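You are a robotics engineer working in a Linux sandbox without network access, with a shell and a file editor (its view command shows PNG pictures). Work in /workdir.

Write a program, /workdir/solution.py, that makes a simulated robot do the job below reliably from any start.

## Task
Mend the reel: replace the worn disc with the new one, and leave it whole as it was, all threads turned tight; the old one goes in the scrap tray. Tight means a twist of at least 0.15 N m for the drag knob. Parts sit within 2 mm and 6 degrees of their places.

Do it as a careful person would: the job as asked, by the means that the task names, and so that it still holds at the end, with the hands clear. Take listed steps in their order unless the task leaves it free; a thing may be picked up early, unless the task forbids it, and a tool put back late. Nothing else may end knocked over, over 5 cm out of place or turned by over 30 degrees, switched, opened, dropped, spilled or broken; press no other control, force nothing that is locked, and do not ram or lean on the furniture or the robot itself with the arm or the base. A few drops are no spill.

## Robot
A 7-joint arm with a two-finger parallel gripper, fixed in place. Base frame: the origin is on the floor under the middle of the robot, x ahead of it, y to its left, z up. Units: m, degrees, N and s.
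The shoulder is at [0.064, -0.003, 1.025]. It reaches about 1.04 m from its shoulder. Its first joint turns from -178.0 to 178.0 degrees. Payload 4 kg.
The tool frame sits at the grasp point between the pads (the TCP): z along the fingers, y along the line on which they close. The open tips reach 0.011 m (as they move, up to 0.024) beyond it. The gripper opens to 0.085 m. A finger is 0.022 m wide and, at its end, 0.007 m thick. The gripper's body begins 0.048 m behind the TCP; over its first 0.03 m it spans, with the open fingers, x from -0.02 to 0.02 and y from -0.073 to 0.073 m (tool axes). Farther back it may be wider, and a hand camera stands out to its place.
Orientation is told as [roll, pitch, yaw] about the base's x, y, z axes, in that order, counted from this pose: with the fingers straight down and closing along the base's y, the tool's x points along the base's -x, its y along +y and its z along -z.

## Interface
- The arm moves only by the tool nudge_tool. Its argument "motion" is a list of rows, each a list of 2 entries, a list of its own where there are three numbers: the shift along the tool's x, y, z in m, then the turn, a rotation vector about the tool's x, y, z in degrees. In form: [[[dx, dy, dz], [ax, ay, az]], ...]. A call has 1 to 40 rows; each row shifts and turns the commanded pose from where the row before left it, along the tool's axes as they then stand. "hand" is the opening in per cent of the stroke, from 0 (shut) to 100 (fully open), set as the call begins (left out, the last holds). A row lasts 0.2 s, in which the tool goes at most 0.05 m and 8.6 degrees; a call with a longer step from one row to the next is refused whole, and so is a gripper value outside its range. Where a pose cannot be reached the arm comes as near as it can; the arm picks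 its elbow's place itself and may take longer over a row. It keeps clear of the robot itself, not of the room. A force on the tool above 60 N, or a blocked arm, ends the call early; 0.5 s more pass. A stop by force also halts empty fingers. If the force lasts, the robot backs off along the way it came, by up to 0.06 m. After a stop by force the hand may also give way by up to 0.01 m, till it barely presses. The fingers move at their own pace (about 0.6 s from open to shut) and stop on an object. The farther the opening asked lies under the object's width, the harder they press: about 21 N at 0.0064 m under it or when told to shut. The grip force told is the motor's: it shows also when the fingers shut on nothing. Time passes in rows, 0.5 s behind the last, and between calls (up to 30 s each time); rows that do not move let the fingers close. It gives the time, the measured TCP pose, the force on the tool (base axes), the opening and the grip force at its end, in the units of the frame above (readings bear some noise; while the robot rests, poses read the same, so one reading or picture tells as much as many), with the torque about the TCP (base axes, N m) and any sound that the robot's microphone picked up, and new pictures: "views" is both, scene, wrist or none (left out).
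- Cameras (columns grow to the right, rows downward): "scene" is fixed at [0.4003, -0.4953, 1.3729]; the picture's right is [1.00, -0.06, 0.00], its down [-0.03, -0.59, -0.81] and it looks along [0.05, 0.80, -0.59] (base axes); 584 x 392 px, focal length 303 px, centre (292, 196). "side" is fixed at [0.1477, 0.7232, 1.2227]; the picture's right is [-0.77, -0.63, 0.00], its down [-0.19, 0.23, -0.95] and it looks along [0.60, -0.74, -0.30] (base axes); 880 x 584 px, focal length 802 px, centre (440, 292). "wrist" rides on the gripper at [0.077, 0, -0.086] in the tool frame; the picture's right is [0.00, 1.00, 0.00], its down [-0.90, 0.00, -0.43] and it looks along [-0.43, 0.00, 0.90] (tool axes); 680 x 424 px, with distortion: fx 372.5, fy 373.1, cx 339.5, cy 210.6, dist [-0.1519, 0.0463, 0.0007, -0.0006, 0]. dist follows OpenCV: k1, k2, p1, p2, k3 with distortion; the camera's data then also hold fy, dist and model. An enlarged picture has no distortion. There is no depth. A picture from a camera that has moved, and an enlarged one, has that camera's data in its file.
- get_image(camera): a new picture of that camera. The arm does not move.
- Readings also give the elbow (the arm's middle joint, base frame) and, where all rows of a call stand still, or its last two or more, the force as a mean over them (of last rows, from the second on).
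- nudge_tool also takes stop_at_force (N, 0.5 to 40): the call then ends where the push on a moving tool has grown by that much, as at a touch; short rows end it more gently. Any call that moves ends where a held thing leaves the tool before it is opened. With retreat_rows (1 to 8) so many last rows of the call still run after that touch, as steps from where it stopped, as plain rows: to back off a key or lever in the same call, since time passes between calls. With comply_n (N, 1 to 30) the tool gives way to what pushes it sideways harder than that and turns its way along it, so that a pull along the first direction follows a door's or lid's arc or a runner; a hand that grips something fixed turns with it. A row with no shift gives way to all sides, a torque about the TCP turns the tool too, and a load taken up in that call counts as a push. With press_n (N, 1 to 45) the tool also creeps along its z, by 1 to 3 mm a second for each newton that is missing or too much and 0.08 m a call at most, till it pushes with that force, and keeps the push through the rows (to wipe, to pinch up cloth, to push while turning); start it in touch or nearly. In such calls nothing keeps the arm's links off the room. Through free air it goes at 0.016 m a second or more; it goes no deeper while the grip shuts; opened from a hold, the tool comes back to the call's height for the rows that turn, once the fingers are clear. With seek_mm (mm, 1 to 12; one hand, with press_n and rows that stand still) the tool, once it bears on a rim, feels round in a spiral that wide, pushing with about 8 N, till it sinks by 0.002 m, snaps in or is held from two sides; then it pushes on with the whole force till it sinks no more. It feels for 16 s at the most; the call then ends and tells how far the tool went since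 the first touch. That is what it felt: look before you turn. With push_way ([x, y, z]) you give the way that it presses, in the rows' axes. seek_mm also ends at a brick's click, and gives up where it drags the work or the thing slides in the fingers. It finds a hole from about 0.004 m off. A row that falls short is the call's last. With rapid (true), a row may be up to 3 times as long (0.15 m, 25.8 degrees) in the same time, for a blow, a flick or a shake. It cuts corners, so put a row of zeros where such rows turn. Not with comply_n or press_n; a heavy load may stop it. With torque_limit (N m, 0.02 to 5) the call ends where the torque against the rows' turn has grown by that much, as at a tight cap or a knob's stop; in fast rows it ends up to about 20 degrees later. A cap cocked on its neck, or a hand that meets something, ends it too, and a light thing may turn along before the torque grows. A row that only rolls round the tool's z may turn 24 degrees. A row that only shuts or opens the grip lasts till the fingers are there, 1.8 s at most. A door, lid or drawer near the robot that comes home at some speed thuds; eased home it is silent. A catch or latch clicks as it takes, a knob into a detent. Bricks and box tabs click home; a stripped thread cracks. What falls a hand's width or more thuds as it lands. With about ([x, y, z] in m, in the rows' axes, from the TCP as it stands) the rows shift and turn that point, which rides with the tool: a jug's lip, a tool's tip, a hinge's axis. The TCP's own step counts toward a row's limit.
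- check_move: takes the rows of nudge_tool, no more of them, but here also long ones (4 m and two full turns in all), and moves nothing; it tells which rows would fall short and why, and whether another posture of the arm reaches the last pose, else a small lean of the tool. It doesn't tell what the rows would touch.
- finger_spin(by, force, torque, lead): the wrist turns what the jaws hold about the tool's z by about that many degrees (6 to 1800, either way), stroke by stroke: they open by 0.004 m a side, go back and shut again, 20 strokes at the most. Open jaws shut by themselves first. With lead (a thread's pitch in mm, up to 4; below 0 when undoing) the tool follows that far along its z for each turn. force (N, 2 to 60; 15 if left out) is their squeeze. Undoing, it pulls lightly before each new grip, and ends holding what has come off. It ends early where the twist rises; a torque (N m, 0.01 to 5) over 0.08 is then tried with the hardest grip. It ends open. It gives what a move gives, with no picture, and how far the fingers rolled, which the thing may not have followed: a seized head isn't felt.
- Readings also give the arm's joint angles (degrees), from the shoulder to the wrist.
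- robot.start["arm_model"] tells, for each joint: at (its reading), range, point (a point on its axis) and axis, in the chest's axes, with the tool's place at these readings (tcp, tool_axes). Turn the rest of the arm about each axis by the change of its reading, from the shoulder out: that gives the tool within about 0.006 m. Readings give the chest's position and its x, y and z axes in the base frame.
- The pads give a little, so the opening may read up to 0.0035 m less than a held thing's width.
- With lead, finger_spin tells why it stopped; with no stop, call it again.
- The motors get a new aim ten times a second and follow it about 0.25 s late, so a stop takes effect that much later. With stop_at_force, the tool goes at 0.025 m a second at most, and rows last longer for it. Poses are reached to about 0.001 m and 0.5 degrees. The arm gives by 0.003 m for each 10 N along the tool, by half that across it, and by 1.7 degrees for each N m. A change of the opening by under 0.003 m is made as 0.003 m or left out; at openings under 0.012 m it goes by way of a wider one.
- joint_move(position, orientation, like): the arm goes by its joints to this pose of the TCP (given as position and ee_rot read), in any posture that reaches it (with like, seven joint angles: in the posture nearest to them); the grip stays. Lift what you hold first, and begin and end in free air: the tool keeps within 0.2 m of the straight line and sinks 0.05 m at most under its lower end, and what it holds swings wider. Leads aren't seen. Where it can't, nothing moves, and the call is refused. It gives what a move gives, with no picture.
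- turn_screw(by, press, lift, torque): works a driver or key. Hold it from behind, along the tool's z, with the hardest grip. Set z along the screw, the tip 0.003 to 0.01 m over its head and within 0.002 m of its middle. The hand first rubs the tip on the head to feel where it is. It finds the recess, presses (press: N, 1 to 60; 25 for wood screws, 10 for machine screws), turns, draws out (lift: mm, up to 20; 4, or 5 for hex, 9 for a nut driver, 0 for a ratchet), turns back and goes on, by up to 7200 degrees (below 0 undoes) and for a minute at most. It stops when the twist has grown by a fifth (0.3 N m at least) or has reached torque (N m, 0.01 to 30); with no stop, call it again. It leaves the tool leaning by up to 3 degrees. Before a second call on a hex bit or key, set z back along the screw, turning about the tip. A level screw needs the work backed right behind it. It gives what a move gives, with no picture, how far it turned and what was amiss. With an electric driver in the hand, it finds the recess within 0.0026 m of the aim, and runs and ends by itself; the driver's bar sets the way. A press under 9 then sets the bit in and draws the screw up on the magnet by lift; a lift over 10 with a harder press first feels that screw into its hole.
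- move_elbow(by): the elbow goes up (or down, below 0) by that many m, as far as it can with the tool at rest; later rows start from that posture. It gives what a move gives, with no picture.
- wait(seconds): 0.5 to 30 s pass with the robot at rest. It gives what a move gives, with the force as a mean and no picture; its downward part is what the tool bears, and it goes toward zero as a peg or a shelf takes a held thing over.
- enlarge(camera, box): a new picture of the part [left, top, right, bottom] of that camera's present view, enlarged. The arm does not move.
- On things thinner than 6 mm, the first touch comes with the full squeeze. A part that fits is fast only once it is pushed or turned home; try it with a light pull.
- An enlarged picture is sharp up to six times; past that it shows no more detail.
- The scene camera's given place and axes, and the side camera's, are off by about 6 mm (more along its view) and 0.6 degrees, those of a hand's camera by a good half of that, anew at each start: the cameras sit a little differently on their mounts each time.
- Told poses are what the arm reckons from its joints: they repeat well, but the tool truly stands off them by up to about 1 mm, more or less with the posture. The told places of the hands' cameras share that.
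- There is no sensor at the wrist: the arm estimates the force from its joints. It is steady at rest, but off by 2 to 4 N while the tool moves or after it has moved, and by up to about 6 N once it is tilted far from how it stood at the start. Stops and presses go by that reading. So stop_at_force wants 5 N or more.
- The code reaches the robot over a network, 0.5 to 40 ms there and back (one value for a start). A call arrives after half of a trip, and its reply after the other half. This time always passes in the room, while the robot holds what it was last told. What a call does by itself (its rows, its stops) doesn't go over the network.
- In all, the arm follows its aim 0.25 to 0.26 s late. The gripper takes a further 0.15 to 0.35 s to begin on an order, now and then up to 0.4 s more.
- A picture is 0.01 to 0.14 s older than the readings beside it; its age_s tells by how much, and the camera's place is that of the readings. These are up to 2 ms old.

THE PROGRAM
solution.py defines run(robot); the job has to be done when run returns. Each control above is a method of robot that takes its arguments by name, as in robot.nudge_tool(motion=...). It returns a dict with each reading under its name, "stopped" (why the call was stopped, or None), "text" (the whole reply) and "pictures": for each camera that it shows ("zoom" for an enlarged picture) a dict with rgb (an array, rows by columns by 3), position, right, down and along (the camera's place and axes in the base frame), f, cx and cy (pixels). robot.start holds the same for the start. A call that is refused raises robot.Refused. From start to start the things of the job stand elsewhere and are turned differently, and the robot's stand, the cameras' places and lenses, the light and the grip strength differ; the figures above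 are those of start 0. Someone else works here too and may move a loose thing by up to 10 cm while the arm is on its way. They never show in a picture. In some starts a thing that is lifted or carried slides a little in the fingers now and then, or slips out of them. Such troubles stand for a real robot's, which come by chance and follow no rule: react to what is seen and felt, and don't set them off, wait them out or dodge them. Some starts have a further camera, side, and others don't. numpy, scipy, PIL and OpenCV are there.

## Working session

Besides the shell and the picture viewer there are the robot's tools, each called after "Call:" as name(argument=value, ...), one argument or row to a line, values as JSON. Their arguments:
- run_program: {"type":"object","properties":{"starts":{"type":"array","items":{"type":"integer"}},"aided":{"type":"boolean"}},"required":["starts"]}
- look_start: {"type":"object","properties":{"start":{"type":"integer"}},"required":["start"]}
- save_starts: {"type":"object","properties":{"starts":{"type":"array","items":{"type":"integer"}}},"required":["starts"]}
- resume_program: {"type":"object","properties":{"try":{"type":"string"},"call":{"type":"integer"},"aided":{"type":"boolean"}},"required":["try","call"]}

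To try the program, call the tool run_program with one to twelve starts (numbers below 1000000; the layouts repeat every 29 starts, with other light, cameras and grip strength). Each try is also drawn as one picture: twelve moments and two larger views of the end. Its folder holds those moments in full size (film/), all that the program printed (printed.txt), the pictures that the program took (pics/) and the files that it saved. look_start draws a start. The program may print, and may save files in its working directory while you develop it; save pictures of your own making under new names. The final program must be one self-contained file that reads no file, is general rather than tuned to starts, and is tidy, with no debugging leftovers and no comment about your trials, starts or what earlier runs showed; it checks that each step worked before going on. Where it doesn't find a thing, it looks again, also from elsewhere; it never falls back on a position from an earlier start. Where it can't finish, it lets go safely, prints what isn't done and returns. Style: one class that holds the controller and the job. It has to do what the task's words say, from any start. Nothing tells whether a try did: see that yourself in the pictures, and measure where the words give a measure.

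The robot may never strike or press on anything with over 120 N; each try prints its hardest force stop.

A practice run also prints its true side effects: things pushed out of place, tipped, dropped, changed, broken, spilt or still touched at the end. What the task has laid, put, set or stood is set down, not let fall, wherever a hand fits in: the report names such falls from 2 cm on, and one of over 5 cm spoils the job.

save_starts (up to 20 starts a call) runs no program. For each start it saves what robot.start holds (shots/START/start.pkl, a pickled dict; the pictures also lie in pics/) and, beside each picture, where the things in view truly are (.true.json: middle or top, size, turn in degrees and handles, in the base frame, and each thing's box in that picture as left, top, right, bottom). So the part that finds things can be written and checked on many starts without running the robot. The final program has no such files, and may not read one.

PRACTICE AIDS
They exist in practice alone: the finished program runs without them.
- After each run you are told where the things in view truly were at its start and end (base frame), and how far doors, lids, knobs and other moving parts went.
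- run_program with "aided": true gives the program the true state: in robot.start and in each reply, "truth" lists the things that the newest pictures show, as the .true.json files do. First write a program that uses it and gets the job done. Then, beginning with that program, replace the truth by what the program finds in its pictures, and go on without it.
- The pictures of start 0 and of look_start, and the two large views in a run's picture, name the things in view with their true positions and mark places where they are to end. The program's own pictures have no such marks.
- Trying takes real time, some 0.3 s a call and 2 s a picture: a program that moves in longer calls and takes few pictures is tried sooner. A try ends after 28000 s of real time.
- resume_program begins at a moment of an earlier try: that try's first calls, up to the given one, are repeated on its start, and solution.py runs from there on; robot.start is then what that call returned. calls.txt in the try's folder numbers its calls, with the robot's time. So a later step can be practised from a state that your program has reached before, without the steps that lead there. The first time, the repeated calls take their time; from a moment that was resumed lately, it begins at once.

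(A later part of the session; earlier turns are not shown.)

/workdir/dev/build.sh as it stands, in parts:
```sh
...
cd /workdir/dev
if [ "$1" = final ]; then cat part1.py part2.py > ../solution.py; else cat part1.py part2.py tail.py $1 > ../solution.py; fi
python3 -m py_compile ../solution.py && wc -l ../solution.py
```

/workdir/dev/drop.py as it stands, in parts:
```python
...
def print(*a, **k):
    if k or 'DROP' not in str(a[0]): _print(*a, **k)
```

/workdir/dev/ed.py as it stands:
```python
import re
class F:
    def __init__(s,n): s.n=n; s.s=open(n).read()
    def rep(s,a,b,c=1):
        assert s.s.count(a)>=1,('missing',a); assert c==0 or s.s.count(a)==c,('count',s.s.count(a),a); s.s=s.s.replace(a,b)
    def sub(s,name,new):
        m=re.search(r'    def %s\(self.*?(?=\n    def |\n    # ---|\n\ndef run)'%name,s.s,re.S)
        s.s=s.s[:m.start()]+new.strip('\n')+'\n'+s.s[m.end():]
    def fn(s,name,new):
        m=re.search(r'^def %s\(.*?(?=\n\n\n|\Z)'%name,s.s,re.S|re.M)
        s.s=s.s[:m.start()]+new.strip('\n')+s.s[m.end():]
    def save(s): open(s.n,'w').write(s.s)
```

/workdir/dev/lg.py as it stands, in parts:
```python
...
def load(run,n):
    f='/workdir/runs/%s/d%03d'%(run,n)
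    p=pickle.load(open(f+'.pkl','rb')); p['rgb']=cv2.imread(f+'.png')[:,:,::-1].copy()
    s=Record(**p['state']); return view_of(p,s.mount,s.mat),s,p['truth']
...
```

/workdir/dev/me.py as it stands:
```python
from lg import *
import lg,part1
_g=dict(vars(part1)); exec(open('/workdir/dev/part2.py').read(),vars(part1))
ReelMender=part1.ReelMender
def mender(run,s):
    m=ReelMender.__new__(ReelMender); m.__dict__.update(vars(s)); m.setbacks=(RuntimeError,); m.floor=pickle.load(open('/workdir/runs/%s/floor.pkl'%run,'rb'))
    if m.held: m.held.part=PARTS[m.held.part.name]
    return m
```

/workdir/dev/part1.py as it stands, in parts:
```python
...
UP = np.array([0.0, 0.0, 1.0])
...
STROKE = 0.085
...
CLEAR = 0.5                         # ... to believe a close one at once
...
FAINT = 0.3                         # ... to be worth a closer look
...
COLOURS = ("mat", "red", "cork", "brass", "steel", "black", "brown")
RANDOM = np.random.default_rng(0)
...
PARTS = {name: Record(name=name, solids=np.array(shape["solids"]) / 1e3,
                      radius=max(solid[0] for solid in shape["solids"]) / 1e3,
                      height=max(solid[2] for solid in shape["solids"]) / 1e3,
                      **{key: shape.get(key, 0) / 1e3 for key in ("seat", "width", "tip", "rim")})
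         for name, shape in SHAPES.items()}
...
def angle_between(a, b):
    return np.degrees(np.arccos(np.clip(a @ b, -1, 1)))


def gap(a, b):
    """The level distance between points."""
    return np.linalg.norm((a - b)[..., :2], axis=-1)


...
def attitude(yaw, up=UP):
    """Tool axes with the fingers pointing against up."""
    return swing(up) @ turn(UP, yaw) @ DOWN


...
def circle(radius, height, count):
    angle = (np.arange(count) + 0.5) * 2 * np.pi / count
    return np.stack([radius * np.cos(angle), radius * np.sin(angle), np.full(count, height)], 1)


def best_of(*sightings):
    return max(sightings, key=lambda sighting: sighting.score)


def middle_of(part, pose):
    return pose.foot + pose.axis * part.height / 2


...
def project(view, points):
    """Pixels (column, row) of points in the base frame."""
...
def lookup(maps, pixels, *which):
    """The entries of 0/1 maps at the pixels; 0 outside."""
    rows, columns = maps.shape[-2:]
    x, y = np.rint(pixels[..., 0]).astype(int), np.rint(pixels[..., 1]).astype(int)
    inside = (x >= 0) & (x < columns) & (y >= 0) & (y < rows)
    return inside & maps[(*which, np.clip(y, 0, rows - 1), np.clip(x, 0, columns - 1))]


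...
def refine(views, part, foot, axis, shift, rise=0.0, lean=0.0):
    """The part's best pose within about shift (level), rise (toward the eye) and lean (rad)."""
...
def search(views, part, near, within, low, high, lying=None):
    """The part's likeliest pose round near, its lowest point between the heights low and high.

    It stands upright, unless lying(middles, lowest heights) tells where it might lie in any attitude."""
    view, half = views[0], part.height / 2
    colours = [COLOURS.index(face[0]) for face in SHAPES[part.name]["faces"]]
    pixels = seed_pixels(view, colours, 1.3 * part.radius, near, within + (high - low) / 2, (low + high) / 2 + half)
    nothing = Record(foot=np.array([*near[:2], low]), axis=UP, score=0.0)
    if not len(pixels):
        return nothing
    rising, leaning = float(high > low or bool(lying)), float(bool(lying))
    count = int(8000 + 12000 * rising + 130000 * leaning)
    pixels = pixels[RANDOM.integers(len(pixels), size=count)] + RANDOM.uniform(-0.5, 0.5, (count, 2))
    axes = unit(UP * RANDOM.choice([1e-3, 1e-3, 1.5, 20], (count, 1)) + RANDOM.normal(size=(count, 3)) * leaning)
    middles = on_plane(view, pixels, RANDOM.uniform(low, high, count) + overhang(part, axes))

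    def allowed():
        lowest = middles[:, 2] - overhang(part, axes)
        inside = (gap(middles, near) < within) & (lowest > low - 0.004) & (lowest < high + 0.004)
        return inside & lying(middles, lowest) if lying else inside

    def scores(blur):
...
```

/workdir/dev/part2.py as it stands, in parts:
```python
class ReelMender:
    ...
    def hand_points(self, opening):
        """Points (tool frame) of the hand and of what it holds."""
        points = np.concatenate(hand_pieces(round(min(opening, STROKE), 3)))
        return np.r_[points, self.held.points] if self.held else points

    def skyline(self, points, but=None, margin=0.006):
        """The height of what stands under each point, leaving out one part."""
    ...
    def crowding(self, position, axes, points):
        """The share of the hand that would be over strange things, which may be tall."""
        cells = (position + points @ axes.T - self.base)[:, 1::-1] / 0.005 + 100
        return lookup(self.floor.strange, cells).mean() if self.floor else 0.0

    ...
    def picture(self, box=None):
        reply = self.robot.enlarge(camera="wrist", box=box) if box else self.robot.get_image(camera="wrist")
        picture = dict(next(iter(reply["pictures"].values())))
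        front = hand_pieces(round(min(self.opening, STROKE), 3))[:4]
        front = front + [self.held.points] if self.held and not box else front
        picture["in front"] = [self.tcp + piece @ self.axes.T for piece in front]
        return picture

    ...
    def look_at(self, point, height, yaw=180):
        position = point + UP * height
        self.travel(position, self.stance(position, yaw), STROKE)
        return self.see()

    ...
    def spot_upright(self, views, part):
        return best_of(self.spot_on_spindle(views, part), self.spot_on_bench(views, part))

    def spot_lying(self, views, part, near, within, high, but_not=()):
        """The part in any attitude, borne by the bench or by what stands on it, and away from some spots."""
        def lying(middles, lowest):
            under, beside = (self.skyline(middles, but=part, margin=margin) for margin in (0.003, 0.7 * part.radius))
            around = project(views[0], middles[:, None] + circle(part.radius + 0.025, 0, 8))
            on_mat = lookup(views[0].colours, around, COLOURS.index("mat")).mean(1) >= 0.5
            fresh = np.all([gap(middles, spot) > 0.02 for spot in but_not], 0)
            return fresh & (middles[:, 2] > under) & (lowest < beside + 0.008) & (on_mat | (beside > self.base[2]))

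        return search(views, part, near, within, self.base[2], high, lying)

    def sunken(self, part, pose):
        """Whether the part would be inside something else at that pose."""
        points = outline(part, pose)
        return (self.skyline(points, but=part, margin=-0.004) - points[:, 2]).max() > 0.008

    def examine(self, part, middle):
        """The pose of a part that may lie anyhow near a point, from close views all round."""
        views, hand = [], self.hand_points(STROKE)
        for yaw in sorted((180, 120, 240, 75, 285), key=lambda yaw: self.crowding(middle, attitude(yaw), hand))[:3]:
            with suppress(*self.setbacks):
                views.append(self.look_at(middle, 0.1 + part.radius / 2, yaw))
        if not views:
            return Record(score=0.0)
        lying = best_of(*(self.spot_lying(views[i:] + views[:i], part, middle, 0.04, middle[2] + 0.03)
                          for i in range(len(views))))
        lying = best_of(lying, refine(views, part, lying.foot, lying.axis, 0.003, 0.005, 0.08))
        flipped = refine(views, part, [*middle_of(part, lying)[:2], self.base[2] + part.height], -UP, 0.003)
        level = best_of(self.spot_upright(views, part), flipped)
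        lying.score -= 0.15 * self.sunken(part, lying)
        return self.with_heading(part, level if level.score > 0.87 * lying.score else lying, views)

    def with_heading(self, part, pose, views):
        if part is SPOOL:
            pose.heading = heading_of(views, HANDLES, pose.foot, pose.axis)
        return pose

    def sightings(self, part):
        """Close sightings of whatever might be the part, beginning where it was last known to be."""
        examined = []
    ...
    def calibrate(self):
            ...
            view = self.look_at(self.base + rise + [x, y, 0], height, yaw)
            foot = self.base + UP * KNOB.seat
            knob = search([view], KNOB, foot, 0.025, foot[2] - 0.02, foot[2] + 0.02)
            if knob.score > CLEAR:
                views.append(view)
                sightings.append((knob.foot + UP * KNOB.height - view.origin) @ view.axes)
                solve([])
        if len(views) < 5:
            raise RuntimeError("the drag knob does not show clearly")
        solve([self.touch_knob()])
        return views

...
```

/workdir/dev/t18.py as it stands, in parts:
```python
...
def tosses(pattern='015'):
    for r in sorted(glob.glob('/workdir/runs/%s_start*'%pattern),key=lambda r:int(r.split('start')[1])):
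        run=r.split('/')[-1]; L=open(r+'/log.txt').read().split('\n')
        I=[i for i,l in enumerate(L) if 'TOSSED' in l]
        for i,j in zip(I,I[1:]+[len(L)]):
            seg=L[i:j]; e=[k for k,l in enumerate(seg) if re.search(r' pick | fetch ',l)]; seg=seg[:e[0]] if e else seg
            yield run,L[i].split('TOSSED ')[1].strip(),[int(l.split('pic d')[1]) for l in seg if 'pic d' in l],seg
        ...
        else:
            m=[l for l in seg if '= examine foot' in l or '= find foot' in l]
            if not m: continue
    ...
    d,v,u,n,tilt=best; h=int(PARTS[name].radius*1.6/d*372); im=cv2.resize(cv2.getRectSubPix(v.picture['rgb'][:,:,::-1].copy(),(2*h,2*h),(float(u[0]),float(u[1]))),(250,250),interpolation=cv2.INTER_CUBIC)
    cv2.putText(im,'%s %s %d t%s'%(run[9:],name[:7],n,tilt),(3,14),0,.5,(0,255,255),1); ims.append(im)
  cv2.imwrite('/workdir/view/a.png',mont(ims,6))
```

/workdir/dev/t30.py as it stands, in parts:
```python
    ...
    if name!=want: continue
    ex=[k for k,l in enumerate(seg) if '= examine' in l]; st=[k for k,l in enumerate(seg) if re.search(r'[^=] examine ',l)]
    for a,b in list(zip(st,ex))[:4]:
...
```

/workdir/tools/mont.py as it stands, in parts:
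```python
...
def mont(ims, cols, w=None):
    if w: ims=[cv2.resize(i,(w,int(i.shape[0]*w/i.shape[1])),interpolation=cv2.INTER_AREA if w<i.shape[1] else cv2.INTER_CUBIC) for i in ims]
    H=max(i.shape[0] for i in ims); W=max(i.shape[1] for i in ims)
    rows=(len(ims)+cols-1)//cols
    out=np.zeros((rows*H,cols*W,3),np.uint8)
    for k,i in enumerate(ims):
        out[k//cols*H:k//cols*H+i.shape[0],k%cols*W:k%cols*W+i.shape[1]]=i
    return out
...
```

```bash
cd /workdir/dev; cat > t32.py <<'E'
from t18 import *
ims=[]
for run,name,ns,seg in tosses('020'):
    ex=[l for l in seg if '= examine' in l]
    if len(ex)<3 or name=='drag knob': continue
    print('==',run,name)
    st=[l for l in seg if re.search(r'[^=] examine ',l)]
    for a,b in list(zip(st,ex))[:7]: print('  ',a.split(name)[1],b.split('= examine')[1][:105].replace('TRUE','T'))
    for n in ns[:4]:
        v,s,t=load(run,n); im=v.picture['rgb'][:,:,::-1].copy(); cv2.putText(im,'%s %s %d'%(run[9:],name,n),(3,20),0,.7,(0,255,255),2); ims.append(im)
cv2.imwrite('/workdir/view/a.png',mont([cv2.resize(i,(408,254),interpolation=cv2.INTER_AREA) for i in ims],4))
E
python3 t32.py
```

```text
== 020_start16 drag collar
    [592.8, 267.3, 843.3]  foot[577.7, 264.4, 821.5] tilt89.2 s0.42 T [0.579, 0.269, 0.823] z[0.804, 0.842] tilt90 yaw-9.0
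    [570.7, 272.9, 810.7]  foot[578.0, 264.2, 821.8] tilt89.7 s0.45 T [0.579, 0.269, 0.823] z[0.804, 0.842] tilt90 yaw-9.0
    [583.6, 195.9, 787.2]  foot[575.9, 184.4, 741.3] tilt180.0 s0.08 T [0.579, 0.269, 0.823] z[0.804, 0.842] tilt90 yaw-9.0
    [574.7, 284.7, 797.2]  foot[577.7, 264.2, 821.6] tilt90.2 s0.41 T [0.579, 0.269, 0.823] z[0.804, 0.842] tilt90 yaw-9.0
    [580.7, 307.3, 751.7]  foot[509.3, 246.8, 729.3] tilt0.0 s0.10 T [0.579, 0.269, 0.823] z[0.804, 0.842] tilt90 yaw-9.0
== 020_start16 line spool
    [554.6, 227.5, 778.2]  foot[609.1, 249.8, 823.9] tilt70.3 s0.46 h-147 T [0.584, 0.244, 0.834] z[0.764, 0.904] tilt71 yaw-70.
    [640.7, 212.9, 842.5]  foot[613.4, 245.3, 774.3] tilt180.0 s0.28 h141 T [0.584, 0.244, 0.834] z[0.764, 0.904] tilt71 yaw-70.
    [630.7, 290.0, 797.5]  foot[636.7, 259.0, 854.8] tilt44.4 s0.27 h-112 T [0.584, 0.244, 0.834] z[0.764, 0.904] tilt71 yaw-70.
    [777.2, 178.5, 774.0]  foot[814.2, 179.3, 774.3] tilt180.0 s0.19 h-158 T [0.584, 0.244, 0.834] z[0.764, 0.904] tilt71 yaw-70
    [590.4, 243.1, 836.4]  foot[611.0, 247.3, 829.7] tilt69.9 s0.38 h-142 T [0.584, 0.244, 0.834] z[0.764, 0.904] tilt71 yaw-70.
    [612.3, 260.9, 805.0]  foot[603.8, 252.7, 811.3] tilt72.0 s0.20 h-145 T [0.584, 0.244, 0.834] z[0.764, 0.904] tilt71 yaw-70.
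    [677.6, -128.4, 800.8]  foot[688.4, -130.0, 763.7] tilt101.9 s0.17 h89 T [0.584, 0.244, 0.834] z[0.764, 0.904] tilt71 yaw-70.
== 020_start17 ratchet plate
    [501.0, 260.0, 749.7]  foot[507.9, 252.4, 759.7] tilt19.1 s0.35 T [0.509, 0.257, 0.769] z[0.757, 0.782] tilt175 yaw148.0
    [559.6, 200.1, 773.9]  foot[559.6, 200.1, 765.9] tilt0.0 s0.39 T [0.509, 0.257, 0.769] z[0.757, 0.782] tilt175 yaw148.0
    [508.9, 256.8, 765.3]  foot[559.6, 200.1, 766.8] tilt0.0 s0.34 T [0.509, 0.257, 0.769] z[0.757, 0.782] tilt175 yaw148.0
    [572.7, 216.6, 855.0]  foot[559.6, 200.1, 768.3] tilt0.0 s0.41 T [0.509, 0.257, 0.769] z[0.757, 0.782] tilt175 yaw148.0
    [600.6, 151.3, 845.0]  foot[559.6, 200.1, 766.8] tilt0.0 s0.40 T [0.509, 0.257, 0.769] z[0.757, 0.782] tilt175 yaw148.0
    [797.1, 387.0, 751.6]  foot[822.9, 391.2, 764.6] tilt89.1 s0.21 T [0.509, 0.257, 0.769] z[0.757, 0.782] tilt175 yaw148.0 OLD
    [551.4, 196.5, 837.1]  foot[559.6, 200.1, 768.3] tilt0.0 s0.41 T [0.509, 0.257, 0.769] z[0.757, 0.782] tilt175 yaw148.0
== 020_start18 line spool
    [572.9, 130.0, 784.0]  foot[609.6, 101.2, 824.4] tilt71.4 s0.44 h-166 T [0.61, 0.1, 0.804] z[0.778, 0.831] tilt0 yaw-90.0 OL
    [603.5, 117.4, 777.8]  foot[598.4, 106.7, 796.2] tilt75.1 s0.24 h-164 T [0.61, 0.1, 0.804] z[0.778, 0.831] tilt0 yaw-90.0 OL
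    [772.6, 213.4, 774.0]  foot[764.6, 223.6, 783.7] tilt82.1 s0.23 h-25 T [0.61, 0.1, 0.804] z[0.778, 0.831] tilt0 yaw-90.0 OLD
    [658.6, 73.5, 774.9]  foot[604.2, 97.0, 775.1] tilt180.0 s0.24 h139 T [0.61, 0.1, 0.804] z[0.778, 0.831] tilt0 yaw-90.0 OLD
    [616.0, 87.1, 862.5]  foot[601.6, 95.3, 775.1] tilt180.0 s0.27 h157 T [0.61, 0.1, 0.804] z[0.778, 0.831] tilt0 yaw-90.0 OLD
    [621.5, 136.7, 857.4]  foot[610.6, 101.2, 825.9] tilt71.2 s0.35 h-167 T [0.61, 0.1, 0.804] z[0.778, 0.831] tilt0 yaw-90.0 OL
    [675.5, -265.6, 804.0]  view T [0.61, 0.1, 0.804] z[0.778, 0.831] tilt0 yaw-90.0 OLD
== 020_start19 ratchet plate
    [692.1, 121.2, 751.6]  foot[659.9, 150.3, 767.8] tilt0.0 s0.26 T [0.66, 0.15, 0.778] z[0.77, 0.786] tilt0 yaw-90.0 OLD
    [686.4, -125.4, 766.2]  foot[709.2, -158.0, 789.7] tilt52.9 s0.31 T [0.66, 0.15, 0.778] z[0.77, 0.786] tilt0 yaw-90.0 OLD
    [683.0, 153.5, 860.4]  foot[659.9, 150.3, 765.7] tilt0.0 s0.29 T [0.66, 0.15, 0.778] z[0.77, 0.786] tilt0 yaw-90.0 OLD
    [618.5, 116.0, 747.9]  foot[659.9, 150.3, 765.7] tilt0.0 s0.18 T [0.66, 0.15, 0.778] z[0.77, 0.786] tilt0 yaw-90.0 OLD
    [697.9, -214.9, 777.5]  foot[687.9, -224.8, 735.1] tilt49.6 s0.25 T [0.66, 0.15, 0.778] z[0.77, 0.786] tilt0 yaw-90.0 OLD
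    [635.4, 138.0, 775.3]  foot[634.9, 160.8, 789.3] tilt45.6 s0.35 T [0.66, 0.15, 0.778] z[0.77, 0.786] tilt0 yaw-90.0 OLD
    [764.7, -130.6, 770.9]  foot[772.5, -151.3, 767.8] tilt79.0 s0.28 T [0.66, 0.15, 0.778] z[0.77, 0.786] tilt0 yaw-90.0 OLD
== 020_start20 ratchet plate
    [623.3, 139.7, 729.4]  foot[609.9, 99.7, 767.6] tilt0.0 s0.23 T [0.64, 0.139, 0.783] z[0.752, 0.814] tilt154 yaw7.0
    [634.5, -190.6, 750.2]  foot[657.7, -211.5, 782.0] tilt49.7 s0.29 T [0.64, 0.139, 0.783] z[0.752, 0.814] tilt154 yaw7.0
    [641.8, 143.4, 775.1]  foot[609.9, 99.7, 767.3] tilt0.0 s0.28 T [0.64, 0.139, 0.783] z[0.752, 0.814] tilt154 yaw7.0
    [620.6, 117.9, 852.7]  foot[609.9, 99.7, 768.2] tilt0.0 s0.40 T [0.64, 0.139, 0.783] z[0.752, 0.814] tilt154 yaw7.0
    [639.7, 127.7, 803.9]  foot[609.9, 99.7, 767.9] tilt0.0 s0.35 T [0.64, 0.139, 0.783] z[0.752, 0.814] tilt154 yaw7.0
    [613.0, 79.3, 763.5]  foot[609.9, 99.7, 769.4] tilt0.0 s0.32 T [0.64, 0.139, 0.783] z[0.752, 0.814] tilt154 yaw7.0
    [648.8, -283.0, 765.1]  view T [0.64, 0.139, 0.783] z[0.752, 0.814] tilt154 yaw7.0
== 020_start21 line spool
    [729.3, 187.3, 813.5]  foot[720.6, 197.3, 774.6] tilt180.0 s0.23 h116 T [0.441, 0.39, 0.757] z[0.711, 0.802] tilt156 yaw8.0
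    [713.9, 215.1, 790.4]  foot[705.1, 205.1, 774.6] tilt180.0 s0.12 h-82 T [0.441, 0.39, 0.757] z[0.711, 0.802] tilt156 yaw8.0
    [706.9, 182.3, 787.6]  foot[703.2, 198.8, 774.6] tilt180.0 s0.21 h-61 T [0.441, 0.39, 0.757] z[0.711, 0.802] tilt156 yaw8.0
    [757.6, 238.4, 782.8]  foot[711.7, 199.7, 774.6] tilt180.0 s0.24 h52 T [0.441, 0.39, 0.757] z[0.711, 0.802] tilt156 yaw8.0
    [448.9, 391.3, 752.1]  foot[452.4, 391.5, 782.6] tilt155.5 s0.69 h72 T [0.441, 0.39, 0.757] z[0.711, 0.802] tilt156 yaw8.0
== 020_start21 line spool
    [707.0, 212.2, 832.2]  foot[709.4, 200.1, 825.2] tilt70.2 s0.43 h20 T [0.692, 0.219, 0.834] z[0.76, 0.908] tilt70 yaw-99.0
    [697.3, 178.1, 856.4]  foot[710.2, 200.1, 826.6] tilt70.8 s0.41 h-160 T [0.692, 0.219, 0.834] z[0.76, 0.908] tilt70 yaw-99.0
    [682.0, 231.1, 884.5]  foot[688.1, 223.3, 839.8] tilt110.0 s0.32 h165 T [0.692, 0.219, 0.834] z[0.76, 0.908] tilt70 yaw-99.0
    [780.7, -142.9, 809.6]  foot[789.4, -97.1, 795.5] tilt115.7 s0.24 h-53 T [0.692, 0.219, 0.834] z[0.76, 0.908] tilt70 yaw-99.0
    [632.3, 163.9, 820.7]  foot[690.0, 164.2, 774.6] tilt180.0 s0.06 h-135 T [0.692, 0.219, 0.834] z[0.76, 0.908] tilt70 yaw-99.
    [645.7, 142.1, 780.3]  foot[709.8, 200.1, 773.6] tilt0.0 s0.09 h85 T [0.692, 0.219, 0.834] z[0.76, 0.908] tilt70 yaw-99.0
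== 020_start21 ratchet plate
    [707.7, 154.0, 780.5]  foot[709.8, 200.1, 767.1] tilt0.0 s0.36 T [0.612, 0.223, 0.756] z[0.73, 0.782] tilt30 yaw-90.0
    [709.8, 200.1, 777.8]  foot[709.8, 200.1, 769.2] tilt0.0 s0.35 T [0.612, 0.223, 0.756] z[0.73, 0.782] tilt30 yaw-90.0
    [611.4, 224.3, 753.9]  foot[615.7, 223.3, 749.9] tilt29.8 s0.57 T [0.612, 0.223, 0.756] z[0.73, 0.782] tilt30 yaw-90.0
```

View /workdir/view/a.png

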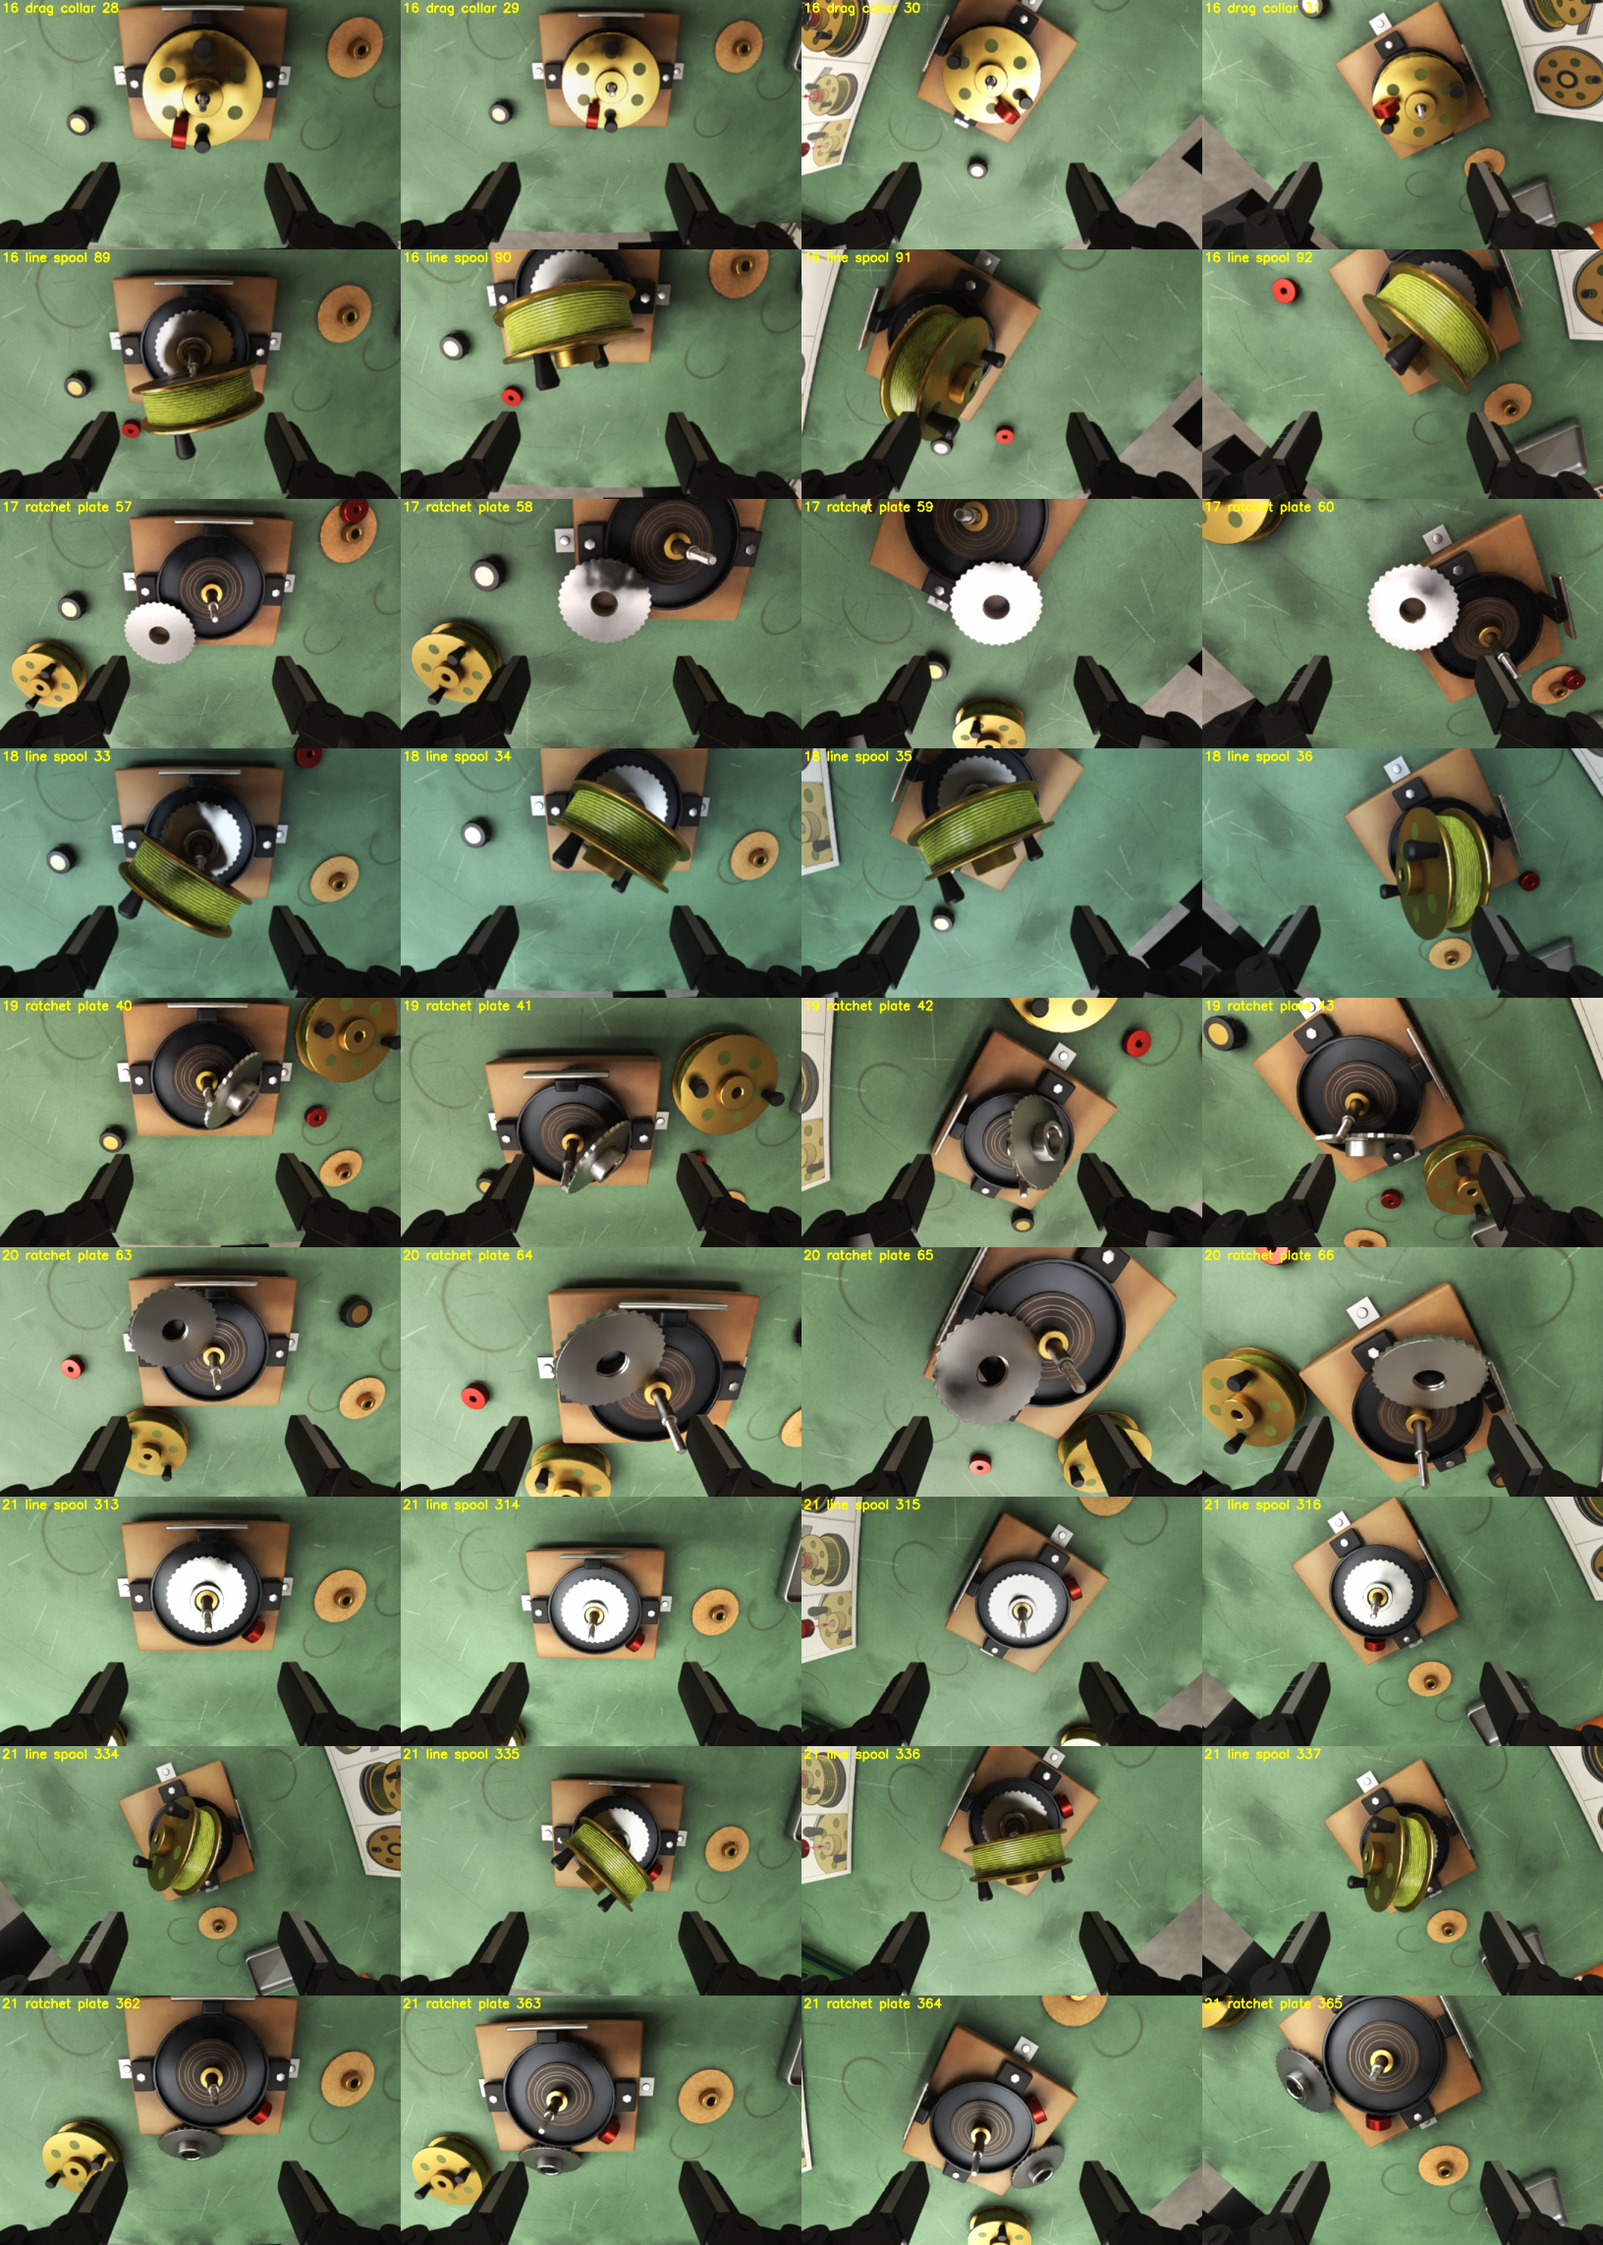

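```bash
cd /workdir/dev; cp part1.py part1_v15.py; cp part2.py part2_v15.py; python3 - <<'E'
from ed import *
f=F('part1.py')
f.rep("unless lying(middles, lowest heights) tells","unless lying(middles, axes, lowest heights) tells")
f.rep("inside & lying(middles, lowest) if","inside & lying(middles, axes, lowest) if")
f.rep("UP * RANDOM.choice([1e-3, 1e-3, 1.5, 20], (count, 1)) + RANDOM","UP * RANDOM.choice([1e-3, 1e-3, 1e-3, 1.5, 20, -4 if lying else 1], (count, 1))\n                + RANDOM")
f.save()
f=F('part2.py')
f.sub('spot_lying','''
    def spot_lying(self, views, part, near, within, high, but_not=(), side=0):
        """The part in any attitude, or with one side up (1 or -1), borne by the mat or by what stands on it."""
        def lying(middles, axes, lowest):
            under, beside = (self.skyline(middles, but=part, margin=margin) for margin in (0.003, 0.7 * part.radius))
            around = project(views[0], middles[:, None] + circle(part.radius + 0.025, 0, 8))
            on_mat = lookup(views[0].colours, around, COLOURS.index("mat")).mean(1) >= 0.5
            wanted = np.all([side * axes[:, 2] >= 0, *(gap(middles, spot) > 0.02 for spot in but_not)], 0)
            return wanted & (middles[:, 2] > under) & (lowest < beside + 0.008) & (on_mat | (beside > self.base[2]))

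        return search(views, part, near, within, self.base[2], high, lying)
''')
f.sub('examine','''
    def examine(self, part, middle):
        """The pose of a part that may lie anyhow near a point, from close views all round."""
        views, hand = [], self.hand_points(STROKE)
        for yaw in sorted((180, 120, 240, 75, 285), key=lambda yaw: self.crowding(middle, attitude(yaw), hand))[:3]:
            with suppress(*self.setbacks):
                views.append(self.look_at(middle, 0.1 + part.radius / 2, yaw))
        lying = Record(score=0.0)
        for first, side in product(range(len(views)), (1, -1)):
            pose = self.spot_lying(views[first:] + views[:first], part, middle, 0.05, middle[2] + 0.06, side=side)
            if pose.score > FAINT / 2:
                pose = best_of(pose, refine(views, part, pose.foot, pose.axis, 0.003, 0.005, 0.08))
                pose.score -= 0.15 * self.sunken(part, pose)
                lying = best_of(lying, pose)
        if not lying.score:
            return lying
        middle = middle_of(part, lying)
        level = best_of(self.spot_upright(views, part),
                        refine(views, part, [*middle[:2], self.base[2] + part.height], -UP, 0.003))
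        if level.score > 0.87 * lying.score and (level.score > CLEAR or gap(level.foot, middle) < 0.01):
            return self.with_heading(part, level, views)
        return self.with_heading(part, lying, views)
''')
f.save()
E
cat > t33.py <<'E'
from t18 import *
k0=int(sys.argv[1]); K=int(sys.argv[2]); pats=sys.argv[3].split(','); names=sys.argv[4].split(',') if len(sys.argv)>4 else None
for run,name,ns,seg in [t for p in pats for t in tosses(p) if not names or t[1].split()[1] in names][k0::K]:
    ex=[k for k,l in enumerate(seg) if '= examine' in l]; st=[k for k,l in enumerate(seg) if re.search(r'[^=] examine ',l)]
    for a,b in list(zip(st,ex))[:3]:
        ns=[int(l.split('pic d')[1]) for l in seg[a:b] if 'pic d' in l]
        if len(ns)<3: continue
        V=[load(run,n) for n in ns]; s=V[-1][1]; m=mender(run,s); part=PARTS[name]; m.failed=[]
        mid=np.array(eval(re.search(r'examine .*? (\[.*?\])',seg[a]).group(1)))/1e3
        it=iter([x[0] for x in V[-3:]]); m.look_at=lambda *a: next(it)
        t0=time.time(); p=m.examine(part,mid); T=[x[2][name] for x in V if name in x[2]]
        old=re.search(r'tilt([\d]+)\S* s(-?[\d.]+)',seg[b]).groups()
        print(run[:3],run[9:],name.split()[1],'old t%s s%s'%old,'| s%.2f t%.0f'%(p.score,angle_between(p.axis,UP)) if p.score else '| none',p.score and np.round(middle_of(part,p)*1e3),'sunk' if p.score and m.sunken(part,p) else '','T',(T[-1]['centre'],T[-1]['tilt']) if T else '','%.0fs'%(time.time()-t0),flush=True)
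        if p.score>CLEAR: break
E
(OMP_NUM_THREADS=1 timeout 1500 python3 t33.py 0 2 020 > /tmp/a0.txt 2>&1 & OMP_NUM_THREADS=1 timeout 1500 python3 t33.py 1 2 020 > /tmp/a1.txt 2>&1; wait); cat /tmp/a0.txt /tmp/a1.txt | cut -c1-200 | sort -s -k3,3 -k2,2n
```

```text
020 16 collar old t89 s0.42 | s0.42 t89 [579. 270. 822.] sunk T ([0.579, 0.269, 0.823], 90) 12s
020 16 collar old t89 s0.45 | s0.45 t90 [579. 270. 822.] sunk T ([0.579, 0.269, 0.823], 90) 13s
020 16 collar old t180 s0.08 | s0.08 t180 [576. 184. 735.] sunk T ([0.579, 0.269, 0.823], 90) 9s
020 19 collar old t90 s0.59 | s0.60 t90 [447. 244. 742.]  T ([0.448, 0.243, 0.743], 90) 12s
020 20 collar old t89 s0.63 | s0.63 t90 [445. 187. 743.]  T ([0.446, 0.188, 0.743], 90) 11s
020 21 collar old t90 s0.50 | s0.50 t90 [673. 146. 773.]  T ([0.673, 0.146, 0.773], 90) 15s
020 22 collar old t0 s0.83 | s0.83 t0 [728. 298. 736.]  T ([0.727, 0.298, 0.736], 180) 12s
020 23 collar old t1 s0.73 | s0.75 t177 [537. 274. 765.]  T ([0.538, 0.274, 0.766], 0) 15s
020 17 disc old t4 s0.82 | s0.82 t4 [622. 182. 808.]  T ([0.622, 0.182, 0.809], 0) 20s
020 18 disc old t1 s0.92 | s0.92 t1 [559. 108. 784.]  T  19s
020 19 disc old t15 s0.86 | s0.86 t16 [627. 132. 782.]  T  20s
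020 21 disc old t149 s0.58 | s0.72 t30 [609. 162. 756.]  T ([0.609, 0.162, 0.755], 30) 21s
020 22 disc old t175 s0.84 | s0.84 t175 [640. 168. 768.]  T ([0.639, 0.168, 0.77], 175) 21s
020 23 disc old t0 s0.89 | s0.89 t1 [578. 205. 784.]  T ([0.579, 0.204, 0.785], 0) 19s
020 16 knob old t180 s0.68 | s0.68 t180 [462. 345. 738.]  T ([0.462, 0.344, 0.739], 180) 11s
020 17 knob old t0 s0.05 | none 0.0  T ([0.404, -0.002, 0.747], 87) 9s
020 17 knob old t87 s0.59 | s0.59 t87 [403.  -1. 747.]  T ([0.404, -0.002, 0.747], 87) 13s
020 18 knob old t175 s0.77 | s0.77 t176 [508. 277. 736.]  T ([0.507, 0.276, 0.739], 180) 13s
020 20 knob old t1 s0.79 | s0.79 t1 [600. 136. 818.] sunk T ([0.6, 0.136, 0.819], 0) 12s
020 21 knob old t97 s0.24 | s0.27 t82 [712. 269. 770.] sunk T ([-0.975, 1.792, 0.017], 87) 13s
020 21 knob old t88 s0.28 | s0.31 t93 [712. 128. 769.] sunk T ([-0.975, 1.792, 0.017], 87) 12s
020 21 knob old t101 s0.27 | s0.27 t102 [364.  60. 743.]  T ([-0.975, 1.792, 0.017], 87) 10s
020 22 knob old t93 s0.26 | s0.26 t93 [612. 172. 767.] sunk T ([0.508, 0.257, 0.747], 87) 13s
020 22 knob old t89 s0.31 | s0.32 t92 [610.  30. 763.] sunk T ([0.508, 0.257, 0.747], 87) 12s
020 22 knob old t86 s0.56 | s0.56 t86 [508. 257. 745.]  T ([0.508, 0.257, 0.747], 87) 11s
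020 23 knob old t174 s0.75 | s0.76 t174 [415. 197. 737.]  T ([0.415, 0.196, 0.739], 180) 12s
020 17 plate old t19 s0.35 | s0.69 t177 [509. 258. 769.]  T ([0.509, 0.257, 0.769], 175) 18s
020 18 plate old t20 s0.76 | s0.76 t21 [554. 137. 779.]  T  16s
020 19 plate old t0 s0.26 | s0.20 t163 [692. 131. 808.]  T  18s
020 19 plate old t52 s0.31 | s0.31 t53 [ 703. -158.  794.]  T  12s
020 19 plate old t0 s0.29 | s0.33 t40 [632. 165. 795.]  T  18s
020 20 plate old t0 s0.23 | s0.26 t143 [641. 141. 781.] sunk T ([0.64, 0.139, 0.783], 154) 18s
020 20 plate old t49 s0.29 | s0.29 t50 [ 652. -211.  787.]  T ([0.64, 0.139, 0.783], 154) 13s
020 20 plate old t0 s0.28 | s0.32 t142 [642. 141. 781.] sunk T ([0.64, 0.139, 0.783], 154) 18s
020 21 plate old t0 s0.36 | s0.19 t40 [684. 219. 788.] sunk T ([0.612, 0.223, 0.756], 30) 16s
020 21 plate old t29 s0.57 | s0.57 t30 [612. 223. 757.] sunk T ([0.612, 0.223, 0.756], 30) 17s
020 16 spool old t70 s0.46 | s0.46 t70 [588. 245. 831.]  T ([0.584, 0.244, 0.834], 71) 21s
020 16 spool old t180 s0.28 | s0.30 t180 [617. 252. 752.] sunk T ([0.584, 0.244, 0.834], 71) 20s
020 16 spool old t44 s0.27 | s0.27 t44 [622. 254. 871.]  T ([0.584, 0.244, 0.834], 71) 24s
020 16 spool old t155 s0.66 | s0.66 t156 [438. 168. 762.]  T ([0.44, 0.168, 0.757], 156) 15s
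020 17 spool old t180 s0.35 | s0.15 t80 [551. 201. 781.] sunk T ([0.341, 0.311, 0.757], 156) 25s
020 17 spool old t155 s0.70 | s0.70 t156 [339. 310. 762.]  T ([0.341, 0.311, 0.757], 156) 15s
020 17 spool old t180 s0.33 | s0.25 t180 [569. 199. 752.] sunk T ([0.422, 0.371, 0.757], 180) 26s
020 17 spool old t172 s0.65 | s0.65 t172 [422. 371. 762.]  T ([0.422, 0.371, 0.757], 180) 16s
020 18 spool old t71 s0.44 | s0.44 t71 [592. 114. 832.] sunk T  25s
020 18 spool old t75 s0.24 | s0.24 t75 [580. 119. 802.] sunk T  27s
020 18 spool old t82 s0.23 | s0.24 t82 [786. 229. 789.]  T  11s
020 18 spool old t0 s0.69 | s0.69 t0 [442. 374. 753.]  T  17s
020 19 spool old t152 s0.68 | s0.69 t156 [425. 157. 761.]  T  16s
020 20 spool old t15 s0.75 | s0.75 t15 [558. 154. 793.]  T ([0.557, 0.155, 0.798], 15) 24s
020 20 spool old t0 s0.75 | s0.75 t0 [462. 186. 752.]  T ([0.462, 0.185, 0.756], 0) 18s
020 21 spool old t70 s0.43 | s0.43 t70 [695. 215. 833.] sunk T ([0.692, 0.219, 0.834], 70) 25s
020 21 spool old t70 s0.41 | s0.41 t71 [696. 216. 834.] sunk T ([0.692, 0.219, 0.834], 70) 25s
020 21 spool old t180 s0.23 | s0.15 t88 [696. 195. 773.] sunk T ([0.441, 0.39, 0.757], 156) 27s
020 21 spool old t180 s0.21 | s0.05 t130 [710. 188. 794.] sunk T ([0.441, 0.39, 0.757], 156) 25s
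020 22 spool old t173 s0.67 | s0.66 t171 [ 722. -143.  760.]  T ([0.721, -0.144, 0.757], 177) 21s
020 23 spool old t0 s0.74 | s0.74 t0 [308. 210. 752.]  T ([0.308, 0.209, 0.756], 0) 15s
020 23 spool old t0 s0.68 | s0.68 t0 [326. 164. 752.]  T ([0.326, 0.164, 0.756], 0) 15s
```

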